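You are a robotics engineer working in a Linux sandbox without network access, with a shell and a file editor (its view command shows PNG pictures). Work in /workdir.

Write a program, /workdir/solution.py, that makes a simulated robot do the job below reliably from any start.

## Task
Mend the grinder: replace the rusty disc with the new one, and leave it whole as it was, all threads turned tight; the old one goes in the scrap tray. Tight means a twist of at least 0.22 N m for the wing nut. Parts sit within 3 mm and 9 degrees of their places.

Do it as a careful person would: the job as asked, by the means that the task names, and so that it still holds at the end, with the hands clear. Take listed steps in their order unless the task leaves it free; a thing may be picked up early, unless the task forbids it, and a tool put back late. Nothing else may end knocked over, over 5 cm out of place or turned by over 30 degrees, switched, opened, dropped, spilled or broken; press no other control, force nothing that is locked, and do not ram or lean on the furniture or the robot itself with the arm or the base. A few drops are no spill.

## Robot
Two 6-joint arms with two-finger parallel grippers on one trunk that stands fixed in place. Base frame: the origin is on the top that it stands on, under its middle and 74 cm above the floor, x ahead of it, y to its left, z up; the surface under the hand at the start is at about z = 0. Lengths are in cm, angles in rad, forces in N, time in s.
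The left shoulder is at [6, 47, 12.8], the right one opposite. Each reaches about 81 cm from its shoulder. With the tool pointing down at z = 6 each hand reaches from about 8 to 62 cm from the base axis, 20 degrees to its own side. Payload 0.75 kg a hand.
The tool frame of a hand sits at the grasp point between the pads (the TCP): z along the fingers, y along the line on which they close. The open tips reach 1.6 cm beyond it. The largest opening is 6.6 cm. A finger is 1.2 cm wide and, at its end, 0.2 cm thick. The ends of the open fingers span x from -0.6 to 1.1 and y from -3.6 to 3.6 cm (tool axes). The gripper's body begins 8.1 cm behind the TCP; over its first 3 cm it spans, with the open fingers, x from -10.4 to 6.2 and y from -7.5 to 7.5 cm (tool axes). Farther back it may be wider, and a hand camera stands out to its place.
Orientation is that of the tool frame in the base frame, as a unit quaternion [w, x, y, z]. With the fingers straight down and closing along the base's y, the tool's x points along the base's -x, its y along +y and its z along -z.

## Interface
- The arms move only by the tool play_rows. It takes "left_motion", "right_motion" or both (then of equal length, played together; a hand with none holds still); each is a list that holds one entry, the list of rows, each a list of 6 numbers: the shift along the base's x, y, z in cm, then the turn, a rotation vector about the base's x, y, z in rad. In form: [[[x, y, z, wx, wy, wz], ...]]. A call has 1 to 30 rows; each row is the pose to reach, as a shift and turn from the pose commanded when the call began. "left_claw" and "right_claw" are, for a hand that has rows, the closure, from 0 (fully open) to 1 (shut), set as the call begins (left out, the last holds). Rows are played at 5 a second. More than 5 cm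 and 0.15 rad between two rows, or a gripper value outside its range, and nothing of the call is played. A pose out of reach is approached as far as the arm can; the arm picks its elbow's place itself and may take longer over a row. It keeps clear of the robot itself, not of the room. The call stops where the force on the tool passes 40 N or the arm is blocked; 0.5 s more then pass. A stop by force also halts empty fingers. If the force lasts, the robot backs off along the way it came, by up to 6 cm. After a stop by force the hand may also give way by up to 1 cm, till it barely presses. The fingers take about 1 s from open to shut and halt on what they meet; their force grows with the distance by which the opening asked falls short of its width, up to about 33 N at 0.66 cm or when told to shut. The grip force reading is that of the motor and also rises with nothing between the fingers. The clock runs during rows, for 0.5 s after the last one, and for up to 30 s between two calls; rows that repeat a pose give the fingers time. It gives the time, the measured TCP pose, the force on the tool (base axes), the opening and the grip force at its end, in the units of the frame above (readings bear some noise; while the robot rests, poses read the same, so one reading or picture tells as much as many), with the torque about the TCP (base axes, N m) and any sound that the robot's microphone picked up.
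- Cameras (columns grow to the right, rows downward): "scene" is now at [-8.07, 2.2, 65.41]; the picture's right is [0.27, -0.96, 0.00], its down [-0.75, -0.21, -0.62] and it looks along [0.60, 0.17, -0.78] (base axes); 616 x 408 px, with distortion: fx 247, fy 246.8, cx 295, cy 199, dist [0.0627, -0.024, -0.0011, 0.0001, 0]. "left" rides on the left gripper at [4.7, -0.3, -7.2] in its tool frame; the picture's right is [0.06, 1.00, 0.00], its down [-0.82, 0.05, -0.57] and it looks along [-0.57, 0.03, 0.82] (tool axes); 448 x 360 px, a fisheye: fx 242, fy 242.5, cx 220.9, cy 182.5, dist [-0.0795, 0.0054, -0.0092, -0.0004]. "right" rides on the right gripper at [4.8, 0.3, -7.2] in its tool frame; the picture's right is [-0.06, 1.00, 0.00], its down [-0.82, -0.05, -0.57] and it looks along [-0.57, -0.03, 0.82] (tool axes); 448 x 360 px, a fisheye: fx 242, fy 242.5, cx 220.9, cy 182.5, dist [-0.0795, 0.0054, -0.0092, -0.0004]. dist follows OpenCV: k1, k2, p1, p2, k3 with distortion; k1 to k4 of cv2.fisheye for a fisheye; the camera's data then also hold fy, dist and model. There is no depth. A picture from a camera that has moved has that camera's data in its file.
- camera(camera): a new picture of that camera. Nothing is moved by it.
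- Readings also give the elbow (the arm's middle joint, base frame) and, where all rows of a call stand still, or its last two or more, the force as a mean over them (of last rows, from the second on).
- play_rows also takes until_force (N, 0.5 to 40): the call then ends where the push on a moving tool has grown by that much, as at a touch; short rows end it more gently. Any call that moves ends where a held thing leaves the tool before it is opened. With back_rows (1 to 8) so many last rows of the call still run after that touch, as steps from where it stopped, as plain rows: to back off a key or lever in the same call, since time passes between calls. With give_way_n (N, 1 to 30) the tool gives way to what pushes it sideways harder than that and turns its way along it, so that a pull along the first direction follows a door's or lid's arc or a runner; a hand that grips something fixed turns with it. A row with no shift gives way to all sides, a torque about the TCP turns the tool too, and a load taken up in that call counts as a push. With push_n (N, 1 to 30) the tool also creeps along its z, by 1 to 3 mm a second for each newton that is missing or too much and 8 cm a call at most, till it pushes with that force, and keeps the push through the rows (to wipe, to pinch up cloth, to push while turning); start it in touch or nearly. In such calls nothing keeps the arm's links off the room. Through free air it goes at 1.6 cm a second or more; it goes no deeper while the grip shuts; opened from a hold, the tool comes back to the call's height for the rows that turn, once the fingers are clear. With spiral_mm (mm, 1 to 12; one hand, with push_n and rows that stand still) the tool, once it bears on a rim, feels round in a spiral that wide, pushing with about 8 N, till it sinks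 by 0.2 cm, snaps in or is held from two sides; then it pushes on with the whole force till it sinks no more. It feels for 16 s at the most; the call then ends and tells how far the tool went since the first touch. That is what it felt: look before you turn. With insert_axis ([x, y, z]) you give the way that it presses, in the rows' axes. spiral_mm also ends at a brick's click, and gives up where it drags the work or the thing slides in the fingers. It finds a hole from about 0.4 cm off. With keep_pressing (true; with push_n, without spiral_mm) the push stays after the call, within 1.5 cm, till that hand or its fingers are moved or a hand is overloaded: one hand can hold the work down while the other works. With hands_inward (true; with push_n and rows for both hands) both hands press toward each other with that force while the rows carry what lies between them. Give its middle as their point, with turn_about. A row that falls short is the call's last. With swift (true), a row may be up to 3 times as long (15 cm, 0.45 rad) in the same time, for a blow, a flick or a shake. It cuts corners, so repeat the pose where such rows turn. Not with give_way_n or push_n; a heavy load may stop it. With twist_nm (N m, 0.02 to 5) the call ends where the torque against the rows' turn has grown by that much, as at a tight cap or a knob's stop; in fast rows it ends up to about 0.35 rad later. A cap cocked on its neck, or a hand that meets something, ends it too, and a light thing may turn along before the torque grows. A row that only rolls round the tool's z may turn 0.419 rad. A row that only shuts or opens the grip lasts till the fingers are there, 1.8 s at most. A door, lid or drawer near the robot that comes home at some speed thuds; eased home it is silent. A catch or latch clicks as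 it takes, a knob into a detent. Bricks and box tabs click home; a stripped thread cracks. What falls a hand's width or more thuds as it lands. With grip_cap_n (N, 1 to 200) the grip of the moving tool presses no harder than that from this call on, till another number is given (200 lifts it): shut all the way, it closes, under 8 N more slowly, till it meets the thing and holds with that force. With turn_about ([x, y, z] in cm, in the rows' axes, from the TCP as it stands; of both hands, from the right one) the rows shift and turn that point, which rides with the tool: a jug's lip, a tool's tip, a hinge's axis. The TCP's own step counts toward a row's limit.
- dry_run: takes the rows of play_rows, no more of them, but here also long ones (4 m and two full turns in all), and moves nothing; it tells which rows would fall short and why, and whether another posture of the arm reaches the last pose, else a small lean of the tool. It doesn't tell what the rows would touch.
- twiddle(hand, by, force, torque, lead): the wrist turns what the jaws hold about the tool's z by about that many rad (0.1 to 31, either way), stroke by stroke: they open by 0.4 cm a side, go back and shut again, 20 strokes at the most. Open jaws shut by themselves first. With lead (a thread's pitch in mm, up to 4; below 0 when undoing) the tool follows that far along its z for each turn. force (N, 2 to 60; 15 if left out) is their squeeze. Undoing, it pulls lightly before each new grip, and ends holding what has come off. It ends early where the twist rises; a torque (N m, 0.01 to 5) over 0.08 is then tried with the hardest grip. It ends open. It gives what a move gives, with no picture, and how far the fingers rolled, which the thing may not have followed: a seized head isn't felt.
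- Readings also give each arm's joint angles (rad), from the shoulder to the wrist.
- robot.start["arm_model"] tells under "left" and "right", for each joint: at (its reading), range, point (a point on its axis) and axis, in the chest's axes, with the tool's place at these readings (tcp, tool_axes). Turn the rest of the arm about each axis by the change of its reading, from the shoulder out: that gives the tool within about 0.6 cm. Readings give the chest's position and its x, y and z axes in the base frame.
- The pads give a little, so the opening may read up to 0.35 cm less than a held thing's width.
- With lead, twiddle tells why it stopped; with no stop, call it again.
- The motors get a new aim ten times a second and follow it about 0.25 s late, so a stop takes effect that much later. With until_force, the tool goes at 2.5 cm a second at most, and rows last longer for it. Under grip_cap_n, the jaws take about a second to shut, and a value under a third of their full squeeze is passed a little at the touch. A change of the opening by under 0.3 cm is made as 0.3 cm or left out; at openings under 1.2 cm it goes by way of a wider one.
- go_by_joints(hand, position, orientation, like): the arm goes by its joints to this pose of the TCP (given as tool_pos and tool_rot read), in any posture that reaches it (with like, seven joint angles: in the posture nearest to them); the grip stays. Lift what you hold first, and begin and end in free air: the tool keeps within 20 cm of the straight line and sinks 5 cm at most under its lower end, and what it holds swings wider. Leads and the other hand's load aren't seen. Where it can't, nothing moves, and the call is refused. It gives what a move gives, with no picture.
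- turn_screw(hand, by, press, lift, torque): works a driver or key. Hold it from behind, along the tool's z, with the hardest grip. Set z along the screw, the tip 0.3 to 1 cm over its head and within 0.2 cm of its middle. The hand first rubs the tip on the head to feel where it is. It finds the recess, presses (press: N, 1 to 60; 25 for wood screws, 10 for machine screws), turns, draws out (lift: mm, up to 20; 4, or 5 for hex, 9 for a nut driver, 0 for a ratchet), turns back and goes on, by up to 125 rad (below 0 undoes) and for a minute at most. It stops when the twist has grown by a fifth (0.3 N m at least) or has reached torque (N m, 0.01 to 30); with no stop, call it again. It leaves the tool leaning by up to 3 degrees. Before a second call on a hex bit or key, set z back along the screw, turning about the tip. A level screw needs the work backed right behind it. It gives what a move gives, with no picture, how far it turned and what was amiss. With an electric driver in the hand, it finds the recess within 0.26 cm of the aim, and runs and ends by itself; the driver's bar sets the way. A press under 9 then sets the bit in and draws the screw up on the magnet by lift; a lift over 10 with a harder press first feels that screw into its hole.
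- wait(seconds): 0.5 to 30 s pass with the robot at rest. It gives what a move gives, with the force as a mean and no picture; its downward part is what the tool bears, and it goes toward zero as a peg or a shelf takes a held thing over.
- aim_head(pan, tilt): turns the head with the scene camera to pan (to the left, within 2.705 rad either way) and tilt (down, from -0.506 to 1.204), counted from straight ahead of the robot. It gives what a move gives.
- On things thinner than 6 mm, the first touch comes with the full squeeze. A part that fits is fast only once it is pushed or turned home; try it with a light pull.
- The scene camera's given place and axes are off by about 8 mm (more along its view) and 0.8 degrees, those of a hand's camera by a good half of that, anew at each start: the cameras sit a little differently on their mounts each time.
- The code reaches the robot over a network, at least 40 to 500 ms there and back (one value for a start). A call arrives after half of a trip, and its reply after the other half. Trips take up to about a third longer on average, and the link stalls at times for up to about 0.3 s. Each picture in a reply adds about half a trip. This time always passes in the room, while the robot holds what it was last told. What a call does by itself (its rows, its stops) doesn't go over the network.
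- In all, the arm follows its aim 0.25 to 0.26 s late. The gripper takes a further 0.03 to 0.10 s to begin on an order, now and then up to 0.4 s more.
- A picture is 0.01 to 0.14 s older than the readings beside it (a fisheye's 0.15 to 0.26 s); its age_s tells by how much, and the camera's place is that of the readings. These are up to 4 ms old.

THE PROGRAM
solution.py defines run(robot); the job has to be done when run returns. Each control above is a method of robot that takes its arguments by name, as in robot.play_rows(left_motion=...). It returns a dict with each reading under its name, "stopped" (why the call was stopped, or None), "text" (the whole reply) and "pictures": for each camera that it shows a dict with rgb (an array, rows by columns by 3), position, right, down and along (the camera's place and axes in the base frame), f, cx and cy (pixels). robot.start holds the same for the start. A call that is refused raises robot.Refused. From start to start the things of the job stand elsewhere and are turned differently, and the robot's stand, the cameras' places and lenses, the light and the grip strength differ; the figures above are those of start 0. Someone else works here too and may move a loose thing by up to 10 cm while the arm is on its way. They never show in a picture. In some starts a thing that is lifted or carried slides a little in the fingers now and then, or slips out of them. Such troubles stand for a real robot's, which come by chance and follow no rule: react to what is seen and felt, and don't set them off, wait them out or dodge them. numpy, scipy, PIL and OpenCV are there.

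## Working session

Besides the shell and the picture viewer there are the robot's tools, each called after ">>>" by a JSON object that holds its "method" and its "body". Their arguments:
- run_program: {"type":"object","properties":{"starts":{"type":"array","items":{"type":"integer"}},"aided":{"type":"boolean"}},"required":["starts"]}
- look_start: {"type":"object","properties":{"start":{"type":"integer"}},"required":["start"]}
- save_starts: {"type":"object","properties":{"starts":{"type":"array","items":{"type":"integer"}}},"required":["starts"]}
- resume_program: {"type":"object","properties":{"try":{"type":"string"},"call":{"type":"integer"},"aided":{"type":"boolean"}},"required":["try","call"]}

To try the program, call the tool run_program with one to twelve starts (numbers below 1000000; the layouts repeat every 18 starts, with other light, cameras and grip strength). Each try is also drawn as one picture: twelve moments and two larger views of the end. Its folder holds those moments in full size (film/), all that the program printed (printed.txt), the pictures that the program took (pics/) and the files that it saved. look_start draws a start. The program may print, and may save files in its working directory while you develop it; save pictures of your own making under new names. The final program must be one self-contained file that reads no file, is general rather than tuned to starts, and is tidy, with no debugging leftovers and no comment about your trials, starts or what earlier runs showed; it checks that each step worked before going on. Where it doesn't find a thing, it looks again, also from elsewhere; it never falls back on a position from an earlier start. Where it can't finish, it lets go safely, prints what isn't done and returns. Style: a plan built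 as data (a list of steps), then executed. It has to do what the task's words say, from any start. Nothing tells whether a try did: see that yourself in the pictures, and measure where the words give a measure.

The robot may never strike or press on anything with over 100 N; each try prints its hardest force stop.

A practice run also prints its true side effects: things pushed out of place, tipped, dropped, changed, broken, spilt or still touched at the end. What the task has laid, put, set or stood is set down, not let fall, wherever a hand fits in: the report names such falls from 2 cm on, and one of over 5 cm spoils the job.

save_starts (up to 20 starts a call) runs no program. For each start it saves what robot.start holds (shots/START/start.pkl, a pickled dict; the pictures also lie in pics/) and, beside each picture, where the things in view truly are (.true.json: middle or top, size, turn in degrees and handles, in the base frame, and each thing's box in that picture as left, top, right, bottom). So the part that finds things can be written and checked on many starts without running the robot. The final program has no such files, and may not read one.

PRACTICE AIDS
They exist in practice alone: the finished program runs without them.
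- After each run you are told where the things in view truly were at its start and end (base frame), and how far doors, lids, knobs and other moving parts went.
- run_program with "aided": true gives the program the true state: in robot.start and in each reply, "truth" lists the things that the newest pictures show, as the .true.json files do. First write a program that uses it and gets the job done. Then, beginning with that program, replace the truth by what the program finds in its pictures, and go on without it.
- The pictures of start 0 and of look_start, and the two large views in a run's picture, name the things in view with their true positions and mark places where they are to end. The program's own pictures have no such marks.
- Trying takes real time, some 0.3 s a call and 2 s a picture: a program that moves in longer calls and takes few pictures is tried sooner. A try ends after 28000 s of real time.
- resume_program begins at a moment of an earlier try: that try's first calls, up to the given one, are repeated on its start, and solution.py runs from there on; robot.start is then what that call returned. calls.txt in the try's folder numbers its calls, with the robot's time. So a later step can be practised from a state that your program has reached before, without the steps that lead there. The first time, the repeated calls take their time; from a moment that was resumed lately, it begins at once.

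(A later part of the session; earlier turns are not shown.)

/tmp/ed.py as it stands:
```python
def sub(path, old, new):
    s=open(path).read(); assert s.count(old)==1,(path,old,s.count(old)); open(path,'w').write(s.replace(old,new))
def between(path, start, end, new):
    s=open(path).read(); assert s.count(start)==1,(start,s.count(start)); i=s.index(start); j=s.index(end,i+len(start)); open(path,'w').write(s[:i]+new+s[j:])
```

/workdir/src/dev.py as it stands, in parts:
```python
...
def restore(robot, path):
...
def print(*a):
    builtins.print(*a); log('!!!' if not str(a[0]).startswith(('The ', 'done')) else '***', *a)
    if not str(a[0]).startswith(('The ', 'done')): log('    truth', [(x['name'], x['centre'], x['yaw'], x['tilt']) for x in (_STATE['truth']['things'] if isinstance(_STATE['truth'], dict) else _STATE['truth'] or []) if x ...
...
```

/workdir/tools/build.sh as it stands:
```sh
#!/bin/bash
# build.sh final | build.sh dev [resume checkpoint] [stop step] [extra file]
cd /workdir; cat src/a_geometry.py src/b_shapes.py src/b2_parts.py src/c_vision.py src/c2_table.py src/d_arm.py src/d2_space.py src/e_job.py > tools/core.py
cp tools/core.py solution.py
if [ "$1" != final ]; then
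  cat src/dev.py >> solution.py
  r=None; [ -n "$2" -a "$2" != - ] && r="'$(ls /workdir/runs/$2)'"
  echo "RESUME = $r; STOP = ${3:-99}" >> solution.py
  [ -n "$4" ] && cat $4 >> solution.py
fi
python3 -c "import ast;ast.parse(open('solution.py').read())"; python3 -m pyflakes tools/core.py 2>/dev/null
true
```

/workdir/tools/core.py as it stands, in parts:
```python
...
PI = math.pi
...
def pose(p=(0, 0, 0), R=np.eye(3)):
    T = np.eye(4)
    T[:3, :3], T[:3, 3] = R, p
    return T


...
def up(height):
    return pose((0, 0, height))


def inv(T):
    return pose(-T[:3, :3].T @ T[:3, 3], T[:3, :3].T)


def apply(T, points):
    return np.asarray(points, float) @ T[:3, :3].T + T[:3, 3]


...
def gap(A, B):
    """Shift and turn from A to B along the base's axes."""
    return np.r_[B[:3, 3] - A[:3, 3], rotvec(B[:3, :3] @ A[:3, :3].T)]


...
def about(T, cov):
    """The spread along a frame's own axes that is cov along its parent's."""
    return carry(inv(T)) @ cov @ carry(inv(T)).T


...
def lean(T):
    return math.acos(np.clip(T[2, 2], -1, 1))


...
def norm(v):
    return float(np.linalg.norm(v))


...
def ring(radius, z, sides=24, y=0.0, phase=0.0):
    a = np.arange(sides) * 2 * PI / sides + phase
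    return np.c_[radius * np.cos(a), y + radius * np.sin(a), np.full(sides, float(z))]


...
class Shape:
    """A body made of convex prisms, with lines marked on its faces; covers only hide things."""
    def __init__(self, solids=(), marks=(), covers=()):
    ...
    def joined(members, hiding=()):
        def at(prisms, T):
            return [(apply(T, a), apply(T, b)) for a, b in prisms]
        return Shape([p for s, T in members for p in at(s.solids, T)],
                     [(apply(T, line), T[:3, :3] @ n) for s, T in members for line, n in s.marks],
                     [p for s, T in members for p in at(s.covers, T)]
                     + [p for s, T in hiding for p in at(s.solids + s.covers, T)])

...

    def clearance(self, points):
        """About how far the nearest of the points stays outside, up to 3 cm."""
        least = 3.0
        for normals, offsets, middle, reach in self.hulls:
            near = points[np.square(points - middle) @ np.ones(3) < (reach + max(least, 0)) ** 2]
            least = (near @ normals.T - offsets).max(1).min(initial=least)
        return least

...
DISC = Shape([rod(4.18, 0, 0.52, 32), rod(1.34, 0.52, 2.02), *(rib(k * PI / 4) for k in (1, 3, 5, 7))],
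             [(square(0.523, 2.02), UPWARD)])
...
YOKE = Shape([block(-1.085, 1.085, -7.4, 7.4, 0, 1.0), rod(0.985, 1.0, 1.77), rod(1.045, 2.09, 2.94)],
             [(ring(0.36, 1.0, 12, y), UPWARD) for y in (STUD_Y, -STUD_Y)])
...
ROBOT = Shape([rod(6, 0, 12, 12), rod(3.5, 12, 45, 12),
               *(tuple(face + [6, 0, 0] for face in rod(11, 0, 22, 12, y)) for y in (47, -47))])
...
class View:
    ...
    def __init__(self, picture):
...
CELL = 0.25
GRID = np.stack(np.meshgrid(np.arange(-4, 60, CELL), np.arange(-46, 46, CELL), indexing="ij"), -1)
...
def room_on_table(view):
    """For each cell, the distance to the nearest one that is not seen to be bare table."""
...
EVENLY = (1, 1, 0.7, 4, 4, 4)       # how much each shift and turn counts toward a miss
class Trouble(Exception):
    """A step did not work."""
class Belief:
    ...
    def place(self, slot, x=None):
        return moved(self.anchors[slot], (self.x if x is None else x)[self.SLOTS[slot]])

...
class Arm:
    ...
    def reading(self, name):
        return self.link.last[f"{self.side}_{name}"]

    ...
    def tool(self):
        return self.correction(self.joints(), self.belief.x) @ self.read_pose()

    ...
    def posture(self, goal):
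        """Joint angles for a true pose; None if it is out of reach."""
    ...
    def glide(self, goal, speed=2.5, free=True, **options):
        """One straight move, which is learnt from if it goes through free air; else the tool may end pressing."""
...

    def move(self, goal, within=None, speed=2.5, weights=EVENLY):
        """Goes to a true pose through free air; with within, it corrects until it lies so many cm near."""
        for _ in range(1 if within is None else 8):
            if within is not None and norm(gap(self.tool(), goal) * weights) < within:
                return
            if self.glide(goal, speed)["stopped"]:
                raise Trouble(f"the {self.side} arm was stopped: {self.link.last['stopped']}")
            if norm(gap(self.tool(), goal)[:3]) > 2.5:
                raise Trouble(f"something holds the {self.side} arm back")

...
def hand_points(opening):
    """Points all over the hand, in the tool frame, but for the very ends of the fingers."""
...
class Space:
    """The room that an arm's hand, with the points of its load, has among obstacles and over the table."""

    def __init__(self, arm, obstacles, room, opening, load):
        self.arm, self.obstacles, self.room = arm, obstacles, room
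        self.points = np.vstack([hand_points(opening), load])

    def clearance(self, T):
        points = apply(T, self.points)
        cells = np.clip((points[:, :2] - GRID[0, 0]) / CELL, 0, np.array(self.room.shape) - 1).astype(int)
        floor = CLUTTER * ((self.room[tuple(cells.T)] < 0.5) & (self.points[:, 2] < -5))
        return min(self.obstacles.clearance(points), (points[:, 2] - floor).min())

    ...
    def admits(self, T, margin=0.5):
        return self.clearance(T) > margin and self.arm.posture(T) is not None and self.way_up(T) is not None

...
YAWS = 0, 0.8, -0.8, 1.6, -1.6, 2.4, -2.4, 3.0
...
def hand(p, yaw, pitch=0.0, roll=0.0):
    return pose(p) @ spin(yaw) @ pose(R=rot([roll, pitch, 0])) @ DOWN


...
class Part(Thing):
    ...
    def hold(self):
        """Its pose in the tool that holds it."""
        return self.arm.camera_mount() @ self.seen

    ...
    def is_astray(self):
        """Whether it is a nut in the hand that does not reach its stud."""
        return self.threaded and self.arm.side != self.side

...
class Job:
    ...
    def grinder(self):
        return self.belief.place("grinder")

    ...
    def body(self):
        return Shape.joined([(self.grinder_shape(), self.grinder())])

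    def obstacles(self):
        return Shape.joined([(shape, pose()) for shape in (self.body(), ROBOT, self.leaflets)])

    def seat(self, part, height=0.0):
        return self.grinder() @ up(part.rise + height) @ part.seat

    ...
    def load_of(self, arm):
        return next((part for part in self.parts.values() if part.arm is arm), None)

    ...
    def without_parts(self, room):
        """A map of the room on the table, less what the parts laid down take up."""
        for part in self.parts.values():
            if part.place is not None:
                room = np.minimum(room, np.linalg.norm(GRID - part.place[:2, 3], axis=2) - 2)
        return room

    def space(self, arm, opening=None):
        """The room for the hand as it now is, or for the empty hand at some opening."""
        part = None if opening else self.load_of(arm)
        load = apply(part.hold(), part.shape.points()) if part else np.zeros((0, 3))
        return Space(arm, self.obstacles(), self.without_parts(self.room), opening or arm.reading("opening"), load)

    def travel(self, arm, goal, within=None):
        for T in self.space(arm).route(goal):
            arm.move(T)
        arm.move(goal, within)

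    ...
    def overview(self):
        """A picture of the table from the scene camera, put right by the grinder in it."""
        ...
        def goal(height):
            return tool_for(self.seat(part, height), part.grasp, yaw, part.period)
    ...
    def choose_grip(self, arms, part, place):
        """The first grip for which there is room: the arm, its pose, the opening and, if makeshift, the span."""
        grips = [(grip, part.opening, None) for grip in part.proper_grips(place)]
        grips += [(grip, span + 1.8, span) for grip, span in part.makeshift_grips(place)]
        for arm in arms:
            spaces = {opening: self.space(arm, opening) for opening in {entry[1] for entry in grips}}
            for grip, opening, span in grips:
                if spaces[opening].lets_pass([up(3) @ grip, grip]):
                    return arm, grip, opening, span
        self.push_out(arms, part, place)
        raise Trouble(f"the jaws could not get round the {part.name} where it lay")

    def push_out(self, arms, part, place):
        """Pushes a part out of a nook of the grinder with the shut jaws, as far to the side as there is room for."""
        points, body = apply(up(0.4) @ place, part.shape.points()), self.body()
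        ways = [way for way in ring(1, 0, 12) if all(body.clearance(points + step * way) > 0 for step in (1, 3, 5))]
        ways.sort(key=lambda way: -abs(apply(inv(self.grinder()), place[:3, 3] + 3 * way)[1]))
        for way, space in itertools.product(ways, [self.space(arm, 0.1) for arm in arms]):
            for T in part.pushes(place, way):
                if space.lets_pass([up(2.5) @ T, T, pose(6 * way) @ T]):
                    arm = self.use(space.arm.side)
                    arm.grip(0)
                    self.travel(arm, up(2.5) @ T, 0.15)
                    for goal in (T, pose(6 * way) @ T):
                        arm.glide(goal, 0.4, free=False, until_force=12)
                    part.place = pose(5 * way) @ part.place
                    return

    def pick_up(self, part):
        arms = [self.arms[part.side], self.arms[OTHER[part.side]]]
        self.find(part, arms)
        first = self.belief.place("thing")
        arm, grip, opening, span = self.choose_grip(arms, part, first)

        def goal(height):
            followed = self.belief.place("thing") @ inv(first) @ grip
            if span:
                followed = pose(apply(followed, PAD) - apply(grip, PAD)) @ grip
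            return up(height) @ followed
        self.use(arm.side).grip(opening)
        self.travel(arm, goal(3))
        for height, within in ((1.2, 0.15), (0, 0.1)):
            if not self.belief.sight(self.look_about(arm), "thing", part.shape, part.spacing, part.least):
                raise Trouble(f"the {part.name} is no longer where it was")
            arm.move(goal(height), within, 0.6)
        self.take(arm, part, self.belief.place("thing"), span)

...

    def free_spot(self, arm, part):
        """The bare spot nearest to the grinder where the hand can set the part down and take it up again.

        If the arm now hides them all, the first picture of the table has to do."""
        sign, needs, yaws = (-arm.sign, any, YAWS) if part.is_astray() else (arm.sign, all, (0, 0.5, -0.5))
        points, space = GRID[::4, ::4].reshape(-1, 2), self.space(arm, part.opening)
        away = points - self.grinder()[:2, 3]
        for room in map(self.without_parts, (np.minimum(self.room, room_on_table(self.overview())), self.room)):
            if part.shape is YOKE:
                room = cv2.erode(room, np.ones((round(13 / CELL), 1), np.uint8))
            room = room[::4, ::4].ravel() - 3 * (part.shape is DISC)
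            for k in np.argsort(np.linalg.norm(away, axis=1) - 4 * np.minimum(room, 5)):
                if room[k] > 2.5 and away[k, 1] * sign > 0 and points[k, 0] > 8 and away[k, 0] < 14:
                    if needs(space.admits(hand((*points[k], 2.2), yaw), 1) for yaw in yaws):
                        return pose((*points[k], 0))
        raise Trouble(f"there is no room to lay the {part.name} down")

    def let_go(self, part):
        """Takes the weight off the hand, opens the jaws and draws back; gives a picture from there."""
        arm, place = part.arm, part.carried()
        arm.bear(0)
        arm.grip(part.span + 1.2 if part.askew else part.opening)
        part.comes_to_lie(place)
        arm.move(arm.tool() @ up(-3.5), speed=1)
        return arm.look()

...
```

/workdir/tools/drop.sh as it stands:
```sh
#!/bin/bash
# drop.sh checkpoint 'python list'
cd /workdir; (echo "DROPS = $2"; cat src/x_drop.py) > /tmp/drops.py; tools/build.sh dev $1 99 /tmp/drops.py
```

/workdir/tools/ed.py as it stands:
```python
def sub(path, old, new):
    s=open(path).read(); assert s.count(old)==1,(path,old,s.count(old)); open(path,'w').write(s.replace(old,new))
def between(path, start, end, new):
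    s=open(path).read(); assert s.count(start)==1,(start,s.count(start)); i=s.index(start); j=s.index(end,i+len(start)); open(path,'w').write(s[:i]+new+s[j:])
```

```bash
cd /workdir && python3 - <<'E'
import sys; sys.path.insert(0,'tools')
from ed import *
f='src/d_arm.py'
sub(f,'def move(self, goal, within=None, speed=2.5, weights=EVENLY):','def move(self, goal, within=None, speed=2.5, weights=EVENLY, **options):')
sub(f,'if self.glide(goal, speed)["stopped"]:','if self.glide(goal, speed, **options)["stopped"]:')
sub(f,'if norm(gap(self.tool(), goal)[:3]) > 2.5:','if norm(gap(self.tool(), goal)[:3]) > 2.5 or norm(self.reading("contact_force")) > 23:')
f='src/e_job.py'
sub(f,'arm.move(goal(height), within, 0.6)','arm.move(goal(height), within, 0.5, until_force=20)')
between(f,'    def obstacles(self):','    def seat(self','''    def obstacles(self, sought=None):
        """The grinder, the robot and the leaflets; beside a sought part, also the other parts that lie about."""
        lying = [(part.shape, part.place) for part in self.parts.values()
                 if sought not in (None, part) and part.place is not None]
        return Shape.joined([(shape, pose()) for shape in (self.body(), ROBOT, self.leaflets)] + lying)

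''')
between(f,'    def space(self, arm, opening=None):','    def travel(','''    def space(self, arm, opening=None, sought=None):
        """The room for the hand as it now is, or for the empty hand at some opening."""
        part = None if opening else self.load_of(arm)
        load = apply(part.hold(), part.shape.points()) if part else np.zeros((0, 3))
        points = np.vstack([hand_points(opening or arm.reading("opening")), load])
        return Space(arm, points, self.obstacles(sought), self.without_parts(self.room))

''')
between('src/d2_space.py','    def __init__(self, arm, obstacles, room, opening, load):','    def clearance','''    def __init__(self, arm, points, obstacles, room):
        self.arm, self.points, self.obstacles, self.room = arm, points, obstacles, room

''')
sub('src/d2_space.py','''"""The room that an arm's hand, with the points of its load, has among obstacles and over the table."""''','''"""The room that the points of an arm's hand and load have among obstacles and over the table."""''')
sub(f,'{opening: self.space(arm, opening) for opening','{opening: self.space(arm, opening, part) for opening')
between(f,'''        """Pushes a part out of a nook''','''            for T in part.pushes''','''        """Pushes a part out of a nook with the shut jaws, as far to the grinder's side as there is room for."""
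        points, others = apply(up(0.4) @ place, part.shape.points()), self.obstacles(part)
        ways = [way for way in ring(1, 0, 12) if all(others.clearance(points + step * way) > 0 for step in (1, 3, 5))]
        ways.sort(key=lambda way: -abs(apply(inv(self.grinder()), place[:3, 3] + 3 * way)[1]))
        for way, space in itertools.product(ways, [self.space(arm, 0.1, part) for arm in arms]):
''')
between(f,'    def free_spot(self, arm, part):','    def let_go(','''    def bare_spots(self, part, room, sign):
        """Points on one side of the grinder with bare table enough for a part, the near and roomy ones first."""
        room, points = self.without_parts(room), GRID[::4, ::4].reshape(-1, 2)
        if part.shape is YOKE:
            room = cv2.erode(room, np.ones((round(13 / CELL), 1), np.uint8))
        room, away = room[::4, ::4].ravel() - 3 * (part.shape is DISC), points - self.grinder()[:2, 3]
        order = np.argsort(np.linalg.norm(away, axis=1) - 4 * np.minimum(room, 5))
        return points[order[((room > 2.5) & (away[:, 1] * sign > 0) & (points[:, 0] > 8) & (away[:, 0] < 14))[order]]]

    def free_spot(self, arm, part):
        """A bare spot where the hand can set the part down and take it up again, with a lean if it is toppled.

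        If the arm now hides them all, the first picture of the table has to do."""
        sign, needs, yaws = (-arm.sign, any, YAWS) if part.is_astray() else (arm.sign, all, (0, 0.5, -0.5))
        upright, leaning = [(yaw, 0) for yaw in yaws], [(0, -0.8), (PI, -0.8), (0, 0.65)]
        wishes = [upright + leaning] * (lean(part.hold()) < 2.4 and not part.is_astray()) + [upright]
        rooms, space = (np.minimum(self.room, room_on_table(self.overview())), self.room), self.space(arm, part.opening)
        for stances, room in itertools.product(wishes, rooms):
            for point in self.bare_spots(part, room, sign):
                if needs(space.admits(hand((*point, 2.2), *stance), 1) for stance in stances):
                    return pose((*point, 0))
        raise Trouble(f"there is no room to lay the {part.name} down")

''')
E
cat > tools/spots.py <<'E'
import sys,os,pickle,time
os.chdir('/tmp')
exec(compile(open('/workdir/tools/core.py').read()+open('/workdir/src/dev.py').read(),'sol','exec'),globals())
import glob
for d in sorted(glob.glob('/workdir/runs/037_*'))[:12]:
    cps=sorted(glob.glob(d+'/cp_*.pkl')); job,k=restore(None,cps[6]); out=[]
    for name in ('left nut','right nut','red yoke'):
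        part=job.parts[name]; arm=job.arms[part.side]; space=job.space(arm,part.opening); keep,part.place=part.place,None; t=time.process_time()
        r=[next((p.tolist() for p in job.bare_spots(part,job.room,arm.sign) if all(space.admits(hand((*p,2.2),*s),1) for s in st)),None) for st in ([(0,0),(.5,0),(-.5,0)],[(0,0),(.5,0),(-.5,0),(0,-.8),(PI,-.8),(0,.65)])]
        out.append('%s %.0fs'%(r,time.process_time()-t)); part.place=keep
    builtins.print(d[-2:],*out)
E
tools/build.sh final; python3 tools/spots.py
```

```text
Still running in the background as job /tmp/bash_jobs.1000/87ab7f780d18 (pid 9011).
```

```bash
cat /tmp/bash_jobs.1000/87ab7f780d18/stdout /tmp/bash_jobs.1000/87ab7f780d18/stderr; kill -- -$(cat /tmp/bash_jobs.1000/87ab7f780d18/pid); cd /workdir; cat > tools/spots2.py <<'E'
import sys,os,pickle,time
os.chdir('/tmp')
exec(compile(open('/workdir/tools/core.py').read()+open('/workdir/src/dev.py').read(),'sol','exec'),globals())
job,k=restore(None,'/workdir/runs/030_start35/cp_226.pkl'); arm=job.arms['left']; space=job.space(arm,5)
for yaw,pitch in ((0,-.8),(PI,-.8),(0,.65),(1.6,-.8),(-1.6,-.8)):
    builtins.print(yaw,pitch)
    for x in (36,30,24,18,12):
        builtins.print(x,' '.join('%4.1f%s'%(space.clearance(hand((x,y,2.2),yaw,pitch)),'+' if arm.posture(hand((x,y,2.2),yaw,pitch)) is not None else '!') for y in range(34,11,-4)))
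E
timeout 100 python3 tools/spots2.py
```

```text
37 [[21.0, 17.0], None] 24s [[30.0, -14.0], None] 23s [[13.0, 24.0], None] 10s
38 [[29.0, 15.0], None] 36s [[12.0, -15.0], None] 38s [[14.0, 17.0], None] 15s
39 [[27.0, 16.0], None] 24s [[29.0, -13.0], None] 30s [[14.0, 17.0], None] 10s
40 [[11.0, 15.0], None] 11s [[28.0, -14.0], None] 31s [[28.0, 40.0], None] 7s
41 [[23.0, 17.0], None] 23s [[30.0, -13.0], None] 30s [[14.0, 17.0], None] 11s
42 [[11.0, 15.0], None] 11s [[15.0, -16.0], None] 34s [[33.0, 41.0], None] 5s
43 [[11.0, 15.0], None] 10s [[14.0, -16.0], None] 34s [[28.0, 41.0], None] 4s
44 [[31.0, 14.0], None] 15s [[29.0, -15.0], None] 29s [[32.0, 14.0], None] 4s
45 [[27.0, 16.0], None] 21s [[20.0, -17.0], None] 38s [[15.0, 17.0], None] 9s
46 [[19.0, 17.0], None] 13s [[13.0, -16.0], None] 28s [[30.0, 15.0], None] 1s
47 [[12.0, 15.0], None] 9s [[29.0, -15.0], None] 21s [[28.0, 41.0], None] 4s
48 [[19.0, 17.0], None] 17s [[24.0, -16.0], None] 38s [[26.0, 18.0], None] 5s
0 -0.8
36 -1.4+ -1.4+ -1.4+ -1.4+ -1.4+ -1.4+
30 -1.4+ -1.4+ -1.4+  0.8+  0.9+  0.3+
24 -1.9+  0.9+  0.9+  0.9+ -1.4+ -1.4+
18 -4.1+ -0.5+  0.9+  0.8+  0.9+  0.6+
12 -5.3+ -1.4+  0.9+  0.9+  0.9+  0.9+
3.141592653589793 -0.8
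36 -4.1+ -4.3+ -4.3+ -4.3+ -1.6+  0.9+
30 -1.4+ -1.4+ -1.4+ -0.6+  0.8+  0.8+
24 -1.4+ -1.4+ -1.4+ -1.4+  0.8+  0.2+
18 -1.4+ -1.4+ -1.4+ -0.6+ -1.4+ -1.4+
12 -1.4+ -1.4+ -1.4+  0.9+  0.9+  0.2+
0 0.65
36 -4.9+ -5.0+ -5.1+ -4.4+ -1.4+  1.2+
30  0.2+  0.5+  0.5+  0.5+  0.7+  1.2+
24 -1.2+ -1.2+ -1.2+ -1.2+  1.2+  0.2+
18 -1.2+ -1.2+ -1.2+ -1.2+  0.2+ -1.2+
12 -1.2+ -1.2+ -1.2+ -1.2+ -1.2+ -1.2+
1.6 -0.8
36 -1.4+ -0.6+  0.9+ -1.4+ -1.4+ -1.4+
30 -1.4+ -0.6+ -1.4+  0.2+ -1.4+ -1.6+
24 -1.4+  0.8+ -1.4+ -0.1+ -1.4+ -2.0+
18  0.8+  0.9+ -0.6+ -0.1+ -1.4+ -1.6+
12  0.9+  0.2+ -1.4+  0.2+ -1.4+ -1.4+
-1.6 -0.8
36 -0.6+ -1.4+ -1.4+ -1.4+ -1.4+ -1.4+
30 -1.4+ -1.4+ -1.4+ -1.4+ -1.4+ -1.4+
24 -1.4+ -1.4+ -1.4+ -1.4+ -1.4+  0.2+
18 -4.0+ -2.4+ -1.8+ -0.1+  0.2+  0.9+
12 -8.3! -8.2! -7.2+ -3.9+  0.0+  0.9+bash: kill: (-9011) - No such process
```

```bash
cd /workdir && python3 - <<'E'
import sys; sys.path.insert(0,'tools')
from ed import *
f='src/e_job.py'
sub(f,'[(0, -0.8), (PI, -0.8), (0, 0.65)]','[(0, -0.8), (PI, -0.8)]')
sub(f,'hand((*point, 2.2), *stance)','hand((*point, 2.4), *stance)')
E
tools/build.sh final; for d in runs/037_*; do echo $d $(grep "^< free_spot" $d/log.txt | sed -E 's/< free_spot \[(\S+)\.00 (\S+)\.00.*/(\1,\2)/'); done
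sed -i 's/(\*p,2.2)/(*p,2.4)/; s/,(0,.65)\]/]/; s/\[:12\]/[:12:2]/' tools/spots.py; timeout 500 python3 tools/spots.py
```

```text
runs/037_start37 (30,-16) (13,17) (9,16) (13,24) (12,-16)
runs/037_start38 (14,-17) (27,18) (13,17) (20,-18)
runs/037_start39 (28,-15) (28,17) (14,18) (14,-16)
runs/037_start40 (28,-15) (10,16) (28,41) (21,-18)
runs/037_start41 (32,-13) (28,18) (15,20) (14,-16)
runs/037_start42 (12,-15) (12,17) (31,41) (36,-12) (9,-25)
runs/037_start43 (12,-15) (12,18) (28,41) (36,-12)
runs/037_start44 (17,-20) (13,17) (9,23) (10,-17)
runs/037_start45 (14,-16) (29,18) (13,19) (36,-12)
runs/037_start46 (14,-17) (13,18) (31,15) (20,-18)
runs/037_start47 (30,-15) (10,16) (31,41) (14,-18)
runs/037_start48 (23,-17) (14,19) (27,18) (35,-13)
37 [[21.0, 17.0], [10.0, 18.0]] 6s [[30.0, -14.0], None] 22s [[13.0, 24.0], [13.0, 24.0]] 0s
39 [[27.0, 16.0], [30.0, 17.0]] 2s [[29.0, -13.0], [36.0, -39.0]] 23s [[14.0, 17.0], [15.0, 18.0]] 1s
41 [[23.0, 17.0], [31.0, 18.0]] 4s [[30.0, -13.0], [11.0, -20.0]] 17s [[14.0, 17.0], [14.0, 18.0]] 1s
43 [[11.0, 15.0], None] 11s [[14.0, -16.0], [10.0, -25.0]] 13s [[28.0, 41.0], None] 4s
45 [[27.0, 16.0], [10.0, 26.0]] 16s [[20.0, -17.0], [13.0, -18.0]] 5s [[15.0, 17.0], [15.0, 18.0]] 1s
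47 [[12.0, 15.0], None] 13s [[29.0, -15.0], None] 24s [[28.0, 41.0], None] 4s
```

```bash
cd /workdir && tools/drop.sh 030_start35/cp_226.pkl '[("left nut",(24,16,8),0,0,-1.4),("right nut",(13,-13,8),0,0,1.4),("left nut",(16,12,14),0.5,0.4,0),("brass collar",(22.8,-3,21),0,0,0),("red yoke",(22.8,4,22),0.3,0,0)]'
```

```text
(no output)
```

>>> {"method": "resume_program", "body": {"try": "030_start35", "call": 226, "aided": true}}

```text
start 35: the program ran to its end; ended at 1671 s after 454 calls; force stops 0; side effects: none; picture: runs/040_start35/film.png
truly, at the start (base frame, cm): new disc middle [34.2, -18.8, 1.9], turned -10.0 degrees; brass collar middle [22.8, 1.0, 14.7], turned -90.0 degrees; red yoke middle [22.8, 1.0, 16.8], turned -90.0 degrees; wing nut middle [22.8, 7.2, 17.3], turned -90.0 degrees; wing nut middle [22.8, -5.2, 17.3], turned -90.0 degrees; rusty disc middle [22.8, 1.0, 13.2], turned -90.0 degrees; mill scrap top [29.4, 31.6, 0.4], turned -108.0 degrees; masa grinder middle [20.0, 1.0, 8.6], turned -90.0 degrees; spares board middle [30.5, -20.4, 0.5], turned -59.0 degrees; scrap tray middle [29.4, 31.6, 1.1], turned -108.0 degrees; masa grinder leaflet middle [55.2, 40.7, 13.3], turned -92.0 degrees
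truly, at the end (base frame, cm): new disc middle [34.2, -18.8, 1.9], turned -10.0 degrees; brass collar middle [18.0, -17.0, 0.5], turned 90.0 degrees; red yoke middle [15.5, 17.3, 1.5], turned -179.0 degrees; wing nut middle [29.3, 16.4, 1.0], turned -179.0 degrees; wing nut middle [14.8, -28.8, 1.0], turned 2.0 degrees; rusty disc middle [22.8, 1.0, 13.2], turned -90.0 degrees; mill scrap top [29.4, 31.6, 0.4], turned -109.0 degrees; scrap tray middle [29.4, 31.6, 1.1], turned -109.0 degrees; spares board middle [30.5, -20.4, 0.5], turned -59.0 degrees; masa grinder leaflet middle [55.2, 40.7, 13.3], turned -92.0 degrees; masa grinder middle [20.0, 1.0, 8.6], turned -90.0 degrees; pink t-shirt middle [58.6, -37.6, 3.3], its own corners (two of the hem, then the upper outer ends) [[49.3, -39.8, 0.6], [57.9, -41.7, 0.2], [66.4, -44.7, 0.2], [54.7, -28.3, 0.1]], the middle of its top edge [67.5, -34.1, 1.5], 22% lying open
fetch_part left nut: the left nut does not lie as it was put
fetch_part left nut: the left nut does not lie as it was put
RESULT 358 left nut [([23.1, 19.0, 6.8], -3.0, 80)] -> True [([27.6, 16.3, 1.0], 0.0, 0)] 313
fetch_part right nut: the right arm was stopped: stopped in row 23 (right hand): the held thing left the tool; the commanded pose is now the measured one
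fetch_part right nut: the right arm was stopped: stopped in row 4 (right hand): the held thing left the tool; the commanded pose is now the measured one
RESULT 450 right nut [([12.2, -16.4, 6.6], 5.0, 80)] -> True [([14.8, -28.8, 1.0], 2.0, 0)] 211
fetch_part left nut: the left nut does not lie as it was put
RESULT 553 left nut [([10.6, 9.0, 1.0], -151.0, 180)] -> True [([29.3, 16.4, 1.0], -179.0, 0)] 257
RESULT 599 brass collar [([22.5, -3.0, 13.3], -179.0, 0)] -> True [([18.0, -17.0, 0.5], 90.0, 0)] 58
RESULT 680 red yoke [([22.5, 3.8, 14.3], 19.0, 0)] -> True [([15.5, 17.3, 1.5], -179.0, 0)] 169
```

```bash
cd /workdir && ls && wc -l src/*.py && cat tools/build.sh
```

```text
keep
pics
runs
shots
solution.py
src
src_v1
start0
tools
view
   118 src/a_geometry.py
    38 src/b2_parts.py
   123 src/b_shapes.py
    67 src/c2_table.py
   181 src/c_vision.py
    74 src/d2_space.py
   352 src/d_arm.py
   127 src/dev.py
   761 src/e_job.py
    24 src/x1.py
    47 src/x2.py
    12 src/x3.py
    84 src/x4.py
     8 src/x5.py
    13 src/x6.py
    13 src/x_base.py
    24 src/x_drop.py
    19 src/x_hand.py
  2085 total
#!/bin/bash
# build.sh final | build.sh dev [resume checkpoint] [stop step] [extra file]
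cd /workdir; cat src/a_geometry.py src/b_shapes.py src/b2_parts.py src/c_vision.py src/c2_table.py src/d_arm.py src/d2_space.py src/e_job.py > tools/core.py
cp tools/core.py solution.py
if [ "$1" != final ]; then
  cat src/dev.py >> solution.py
  r=None; [ -n "$2" -a "$2" != - ] && r="'$(ls /workdir/runs/$2)'"
  echo "RESUME = $r; STOP = ${3:-99}" >> solution.py
  [ -n "$4" ] && cat $4 >> solution.py
fi
python3 -c "import ast;ast.parse(open('solution.py').read())"; python3 -m pyflakes tools/core.py 2>/dev/null
true
```

```bash
cd /workdir && cat src/a_geometry.py src/b_shapes.py src/b2_parts.py
```

```text
import itertools
import math
import re

import cv2
import numpy as np
from scipy.spatial.transform import Rotation

PI = math.pi
X, Y, Z = np.eye(3)


# ---------------------------------------------------------------- rigid motions (cm, rad)

def rot(vector):
    return Rotation.from_rotvec(vector).as_matrix()


def rotvec(R):
    return Rotation.from_matrix(R).as_rotvec()


def pose(p=(0, 0, 0), R=np.eye(3)):
    T = np.eye(4)
    T[:3, :3], T[:3, 3] = R, p
    return T


def spin(angle):
    return pose(R=rot([0, 0, angle]))


def up(height):
    return pose((0, 0, height))


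def inv(T):
    return pose(-T[:3, :3].T @ T[:3, 3], T[:3, :3].T)


def apply(T, points):
    return np.asarray(points, float) @ T[:3, :3].T + T[:3, 3]


def unit(v):
    return v / (np.linalg.norm(v, axis=-1, keepdims=True) + 1e-12)


def orthonormal(axes):
    u, _, v = np.linalg.svd(np.array(axes, float).T)
    return u @ v


def moved(T, step):
    """T shifted and turned by a 6-vector along its own axes."""
    return T @ pose(step[:3], rot(step[3:]))


def step_between(A, B):
    D = inv(A) @ B
    return np.r_[D[:3, 3], rotvec(D[:3, :3])]


def gap(A, B):
    """Shift and turn from A to B along the base's axes."""
    return np.r_[B[:3, 3] - A[:3, 3], rotvec(B[:3, :3] @ A[:3, :3].T)]


def shifted(T, step):
    return pose(T[:3, 3] + step[:3], rot(step[3:]) @ T[:3, :3])


def carry(T):
    """Takes a small step along a frame's axes to the same step along its parent's axes."""
    R, (x, y, z) = T[:3, :3], T[:3, 3]
    return np.block([[R, np.array([[0, -z, y], [z, 0, -x], [-y, x, 0]]) @ R], [np.zeros((3, 3)), R]])


def spread(*sigmas):
    return np.diag(np.square(sigmas))


def about(T, cov):
    """The spread along a frame's own axes that is cov along its parent's."""
    return carry(inv(T)) @ cov @ carry(inv(T)).T


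def heading(T):
    return math.atan2(-T[0, 1], T[1, 1])


def lean(T):
    return math.acos(np.clip(T[2, 2], -1, 1))


def levelled(T, z=None):
    return pose((T[0, 3], T[1, 3], T[2, 3] if z is None else z)) @ spin(heading(T))


def apart(A, B):
    return norm(A[:2, 3] - B[:2, 3])


def matches(A, B, across, along, tilt):
    """Whether two poses agree so well, however they are turned about their z."""
    D = inv(A) @ B
    return norm(D[:2, 3]) < across and abs(D[2, 3]) < along and lean(D) < tilt


def wrap(angle, period=2 * PI):
    return (angle + period / 2) % period - period / 2


def norm(v):
    return float(np.linalg.norm(v))


DOWN = pose(R=np.diag([-1.0, 1.0, -1.0]))


# ---------------------------------------------------------------- shapes of the parts

def ring(radius, z, sides=24, y=0.0, phase=0.0):
    a = np.arange(sides) * 2 * PI / sides + phase
    return np.c_[radius * np.cos(a), y + radius * np.sin(a), np.full(sides, float(z))]


def rod(radius, z0, z1, sides=24, y=0.0, top=None, phase=0.0):
    return ring(radius, z0, sides, y, phase), ring(top or radius, z1, sides, y, phase)


def level_rod(radius, x0, x1, z, top=None):
    return tuple(p[:, [2, 0, 1]] for p in rod(radius, x0, x1, 32, z, top))


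def block(x0, x1, y0, y1, z0, z1):
    return tuple(np.array([[x0, y0, z], [x1, y0, z], [x1, y1, z], [x0, y1, z]], float) for z in (z0, z1))


class Shape:
    """A body made of convex prisms, with lines marked on its faces; covers only hide things."""

    def __init__(self, solids=(), marks=(), covers=()):
        self.solids, self.marks, self.covers = list(solids), list(marks), list(covers)
        self.hulls, ends, faces = [], [], []
        for k, (a, b) in enumerate(self.solids + self.covers):
            a1, b1 = np.roll(a, -1, 0), np.roll(b, -1, 0)
            corners = np.vstack([a, b])
            middle = corners.mean(0)
            sides = unit(np.cross(b1 - a, b - a1))
            sides *= np.sign(np.sum(sides * (a - middle), 1))[:, None]
            cap = unit(np.cross(a, a1).sum(0))
            cap *= np.sign(cap @ (a.mean(0) - middle))
            normals = np.vstack([sides, cap, -cap])
            reach = np.linalg.norm(corners - middle, axis=1).max()
            self.hulls.append((normals, (corners @ normals.T).max(0), middle, reach))
            if k < len(self.solids):
                caps = np.tile(cap, (len(a), 1))
                ends += [np.stack(e, 1) for e in ((a, a1), (b, b1), (a1, b1))]
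                faces += [np.stack([sides, f], 1) for f in (caps, -caps, np.roll(sides, -1, 0))]
        creases = [np.sum(f[:, 0] * f[:, 1], 1) < 0.75 for f in faces]
        for line, normal in self.marks:
            count = len(line) if len(line) > 2 else 1
            ends.append(np.stack([line, np.roll(line, -1, 0)], 1)[:count])
            faces.append(np.tile(np.asarray(normal, float), (count, 2, 1)))
            creases.append(np.ones(count, bool))
        if ends:
            self.ends, self.faces, self.creases = map(np.concatenate, (ends, faces, creases))

    @staticmethod
    def joined(members, hiding=()):
        def at(prisms, T):
            return [(apply(T, a), apply(T, b)) for a, b in prisms]
        return Shape([p for s, T in members for p in at(s.solids, T)],
                     [(apply(T, line), T[:3, :3] @ n) for s, T in members for line, n in s.marks],
                     [p for s, T in members for p in at(s.covers, T)]
                     + [p for s, T in hiding for p in at(s.solids + s.covers, T)])

    def hides(self, eye, points, margin=-0.02):
        hidden = np.zeros(len(points), bool)
        sight = eye - points
        for normals, offsets, middle, reach in self.hulls:
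            t = np.clip(np.sum((middle - points) * sight, 1) / np.sum(sight * sight, 1), 0, 1)
            near = np.linalg.norm(points + sight * t[:, None] - middle, axis=1) < reach + 2 * abs(margin)
            k = np.flatnonzero(near & ~hidden)
            if len(k):
                rate = sight[k] @ normals.T
                rate[np.abs(rate) < 1e-9] = 1e-9
                t = (offsets + margin - points[k] @ normals.T) / rate
                enter, leave = np.where(rate < 0, t, 0).max(1), np.where(rate > 0, t, 1).min(1)
                hidden[k[np.maximum(enter, 0) < np.minimum(leave, 1)]] = True
        return hidden

    def clearance(self, points):
        """About how far the nearest of the points stays outside, up to 3 cm."""
        least = 3.0
        for normals, offsets, middle, reach in self.hulls:
            near = points[np.square(points - middle) @ np.ones(3) < (reach + max(least, 0)) ** 2]
            least = (near @ normals.T - offsets).max(1).min(initial=least)
        return least

    def points(self):
        """Points all along its edges."""
        return np.unique(np.round(np.linspace(self.ends[:, 0], self.ends[:, 1], 12).reshape(-1, 3) * 4) / 4, axis=0)

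    def resting(self, R):
        """Its pose when it is turned by R and rests on the level z = 0 with its middle over the origin."""
        corners = self.ends.reshape(-1, 3) @ R.T
        low, high = corners.min(0), corners.max(0)
        return pose(-np.r_[(low + high)[:2] / 2, low[2]], R)

    def outline(self, eye, spacing):
        """Evenly spaced points and tangents on the edges that show from eye."""
        sight = eye - self.ends.mean(1)
        facing = np.einsum("eij,ej->ei", self.faces, sight) > 0
        shown = (facing[:, 0] != facing[:, 1]) | (facing[:, 0] & self.creases)
        start, run, sight = self.ends[shown, 0], np.diff(self.ends[shown], axis=1)[:, 0], sight[shown]
        length = np.linalg.norm(np.cross(run, sight), axis=1) / np.sum(sight * sight, 1) / spacing
        total = np.cumsum(length)
        at = np.arange(0.5, length.sum())
        k = np.searchsorted(total, at)
        points = start[k] + run[k] * (1 - (total[k] - at) / length[k])[:, None]
        clear = ~self.hides(eye, points)
        return points[clear], unit(run[k])[clear]


def fingers(opening):
    """The two fingers in the tool frame; their free edges are the marks."""
    marks, covers = [], []
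    for side in (1, -1):
        def at(*points):
            return np.array([[x, side * (opening / 2 + y), z] for x, y, z in points])
        for line in (((0.62, 0, TIP), (0.03, 0, TIP)),
                     ((0.857, 0.271, 1.4), (1.543, 1.747, -2.0)),
                     ((-0.240, 0.023, 1.4), (-1.549, 0.388, -2.2))):
            marks.append((at(*line), (0, 0, -1)))
        tip = at((0.78, 0.03, TIP), (0.78, 0.15, TIP), (-0.13, 0.15, TIP), (-0.13, 0.03, TIP))
        root = at((2.15, 0.7, -5.4), (2.15, 3.15, -5.4), (-2.65, 3.15, -5.4), (-2.65, 0.78, -5.4))
        covers.append((tip, root))
        covers.append(tuple(at((2.3, 1.0, z), (2.3, 6, z), (0, 6, z), (0, 1.0, z)) for z in (-3.3, -6)))
    return Shape(marks=marks), Shape(covers=covers)
TIP = 1.6                       # the fingertips lie this far beyond the TCP
STUD_Y, STUD_TOP = 6.2, 17.2    # in the grinder's frame: z up its shaft, y along the yoke, x to the hopper
SHAFT_TOP = 15.1
UPWARD = (0, 0, 1)


def square(half, z):
    return ring(half * math.sqrt(2), z, 4, phase=PI / 4)


def post(y):
    return [rod(0.75, 11.62, 15.3, 16, y), rod(0.3, 15.3, 16.95, 12, y), rod(0.3, 16.95, STUD_TOP, 12, y, 0.19)]


def rib(angle):
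    return tuple(apply(spin(angle), face) for face in block(1.3, 3.82, -0.11, 0.11, 0.52, 0.8))


def wing(side):
    profile = np.array([(0.6, 0.1), (1.25, 0.41), (1.78, 1.26), (1.63, 1.9), (1.33, 2.02), (0.9, 1.8), (0.6, 0.87)])
    return tuple(np.c_[np.full(len(profile), x), profile * [side, 1]] for x in (-0.18, 0.18))


FRAME = Shape([block(-6.96, 6.91, -7.96, 7.96, 0, 3.07), rod(2.36, 3.07, 11.36), rod(4.17, 11.36, 12.2, 32),
               block(-0.87, 0.87, -7.05, 7.05, 10.75, 11.62), *post(STUD_Y), *post(-STUD_Y),
               (square(0.51, 12.2), square(0.51, 14.85)), (square(0.51, 14.85), square(0.35, SHAFT_TOP)),
               level_rod(1.18, -8.68, 0, 6.95), block(-9.33, -8.68, -2.3, 2.3, 3.85, 9.64),
               block(-15.4, -14.47, -1.68, 1.68, 7.24, 7.79),
               level_rod(1.27, 2.1, 7.4, 7.59, 4.06), level_rod(4.06, 7.4, 9.75, 7.59, 4.17)])
DISC = Shape([rod(4.18, 0, 0.52, 32), rod(1.34, 0.52, 2.02), *(rib(k * PI / 4) for k in (1, 3, 5, 7))],
             [(square(0.523, 2.02), UPWARD)])
COLLAR = Shape([rod(1.36, 0, 0.98)], [(ring(0.738, 0.98), UPWARD)])
YOKE = Shape([block(-1.085, 1.085, -7.4, 7.4, 0, 1.0), rod(0.985, 1.0, 1.77), rod(1.045, 2.09, 2.94)],
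             [(ring(0.36, 1.0, 12, y), UPWARD) for y in (STUD_Y, -STUD_Y)])
NUT = Shape([rod(0.7, 0, 0.92, 16), wing(1), wing(-1)], [(ring(0.32, 0.92, 12), UPWARD)])
TRAY = Shape(marks=[(np.vstack([apply(spin(k * PI / 2), ring(1.5, 2.2, 12)[:4] + [6, 6, 0]) for k in range(4)]), UPWARD)])
ROBOT = Shape([rod(6, 0, 12, 12), rod(3.5, 12, 45, 12),
               *(tuple(face + [6, 0, 0] for face in rod(11, 0, 22, 12, y)) for y in (47, -47))])
```

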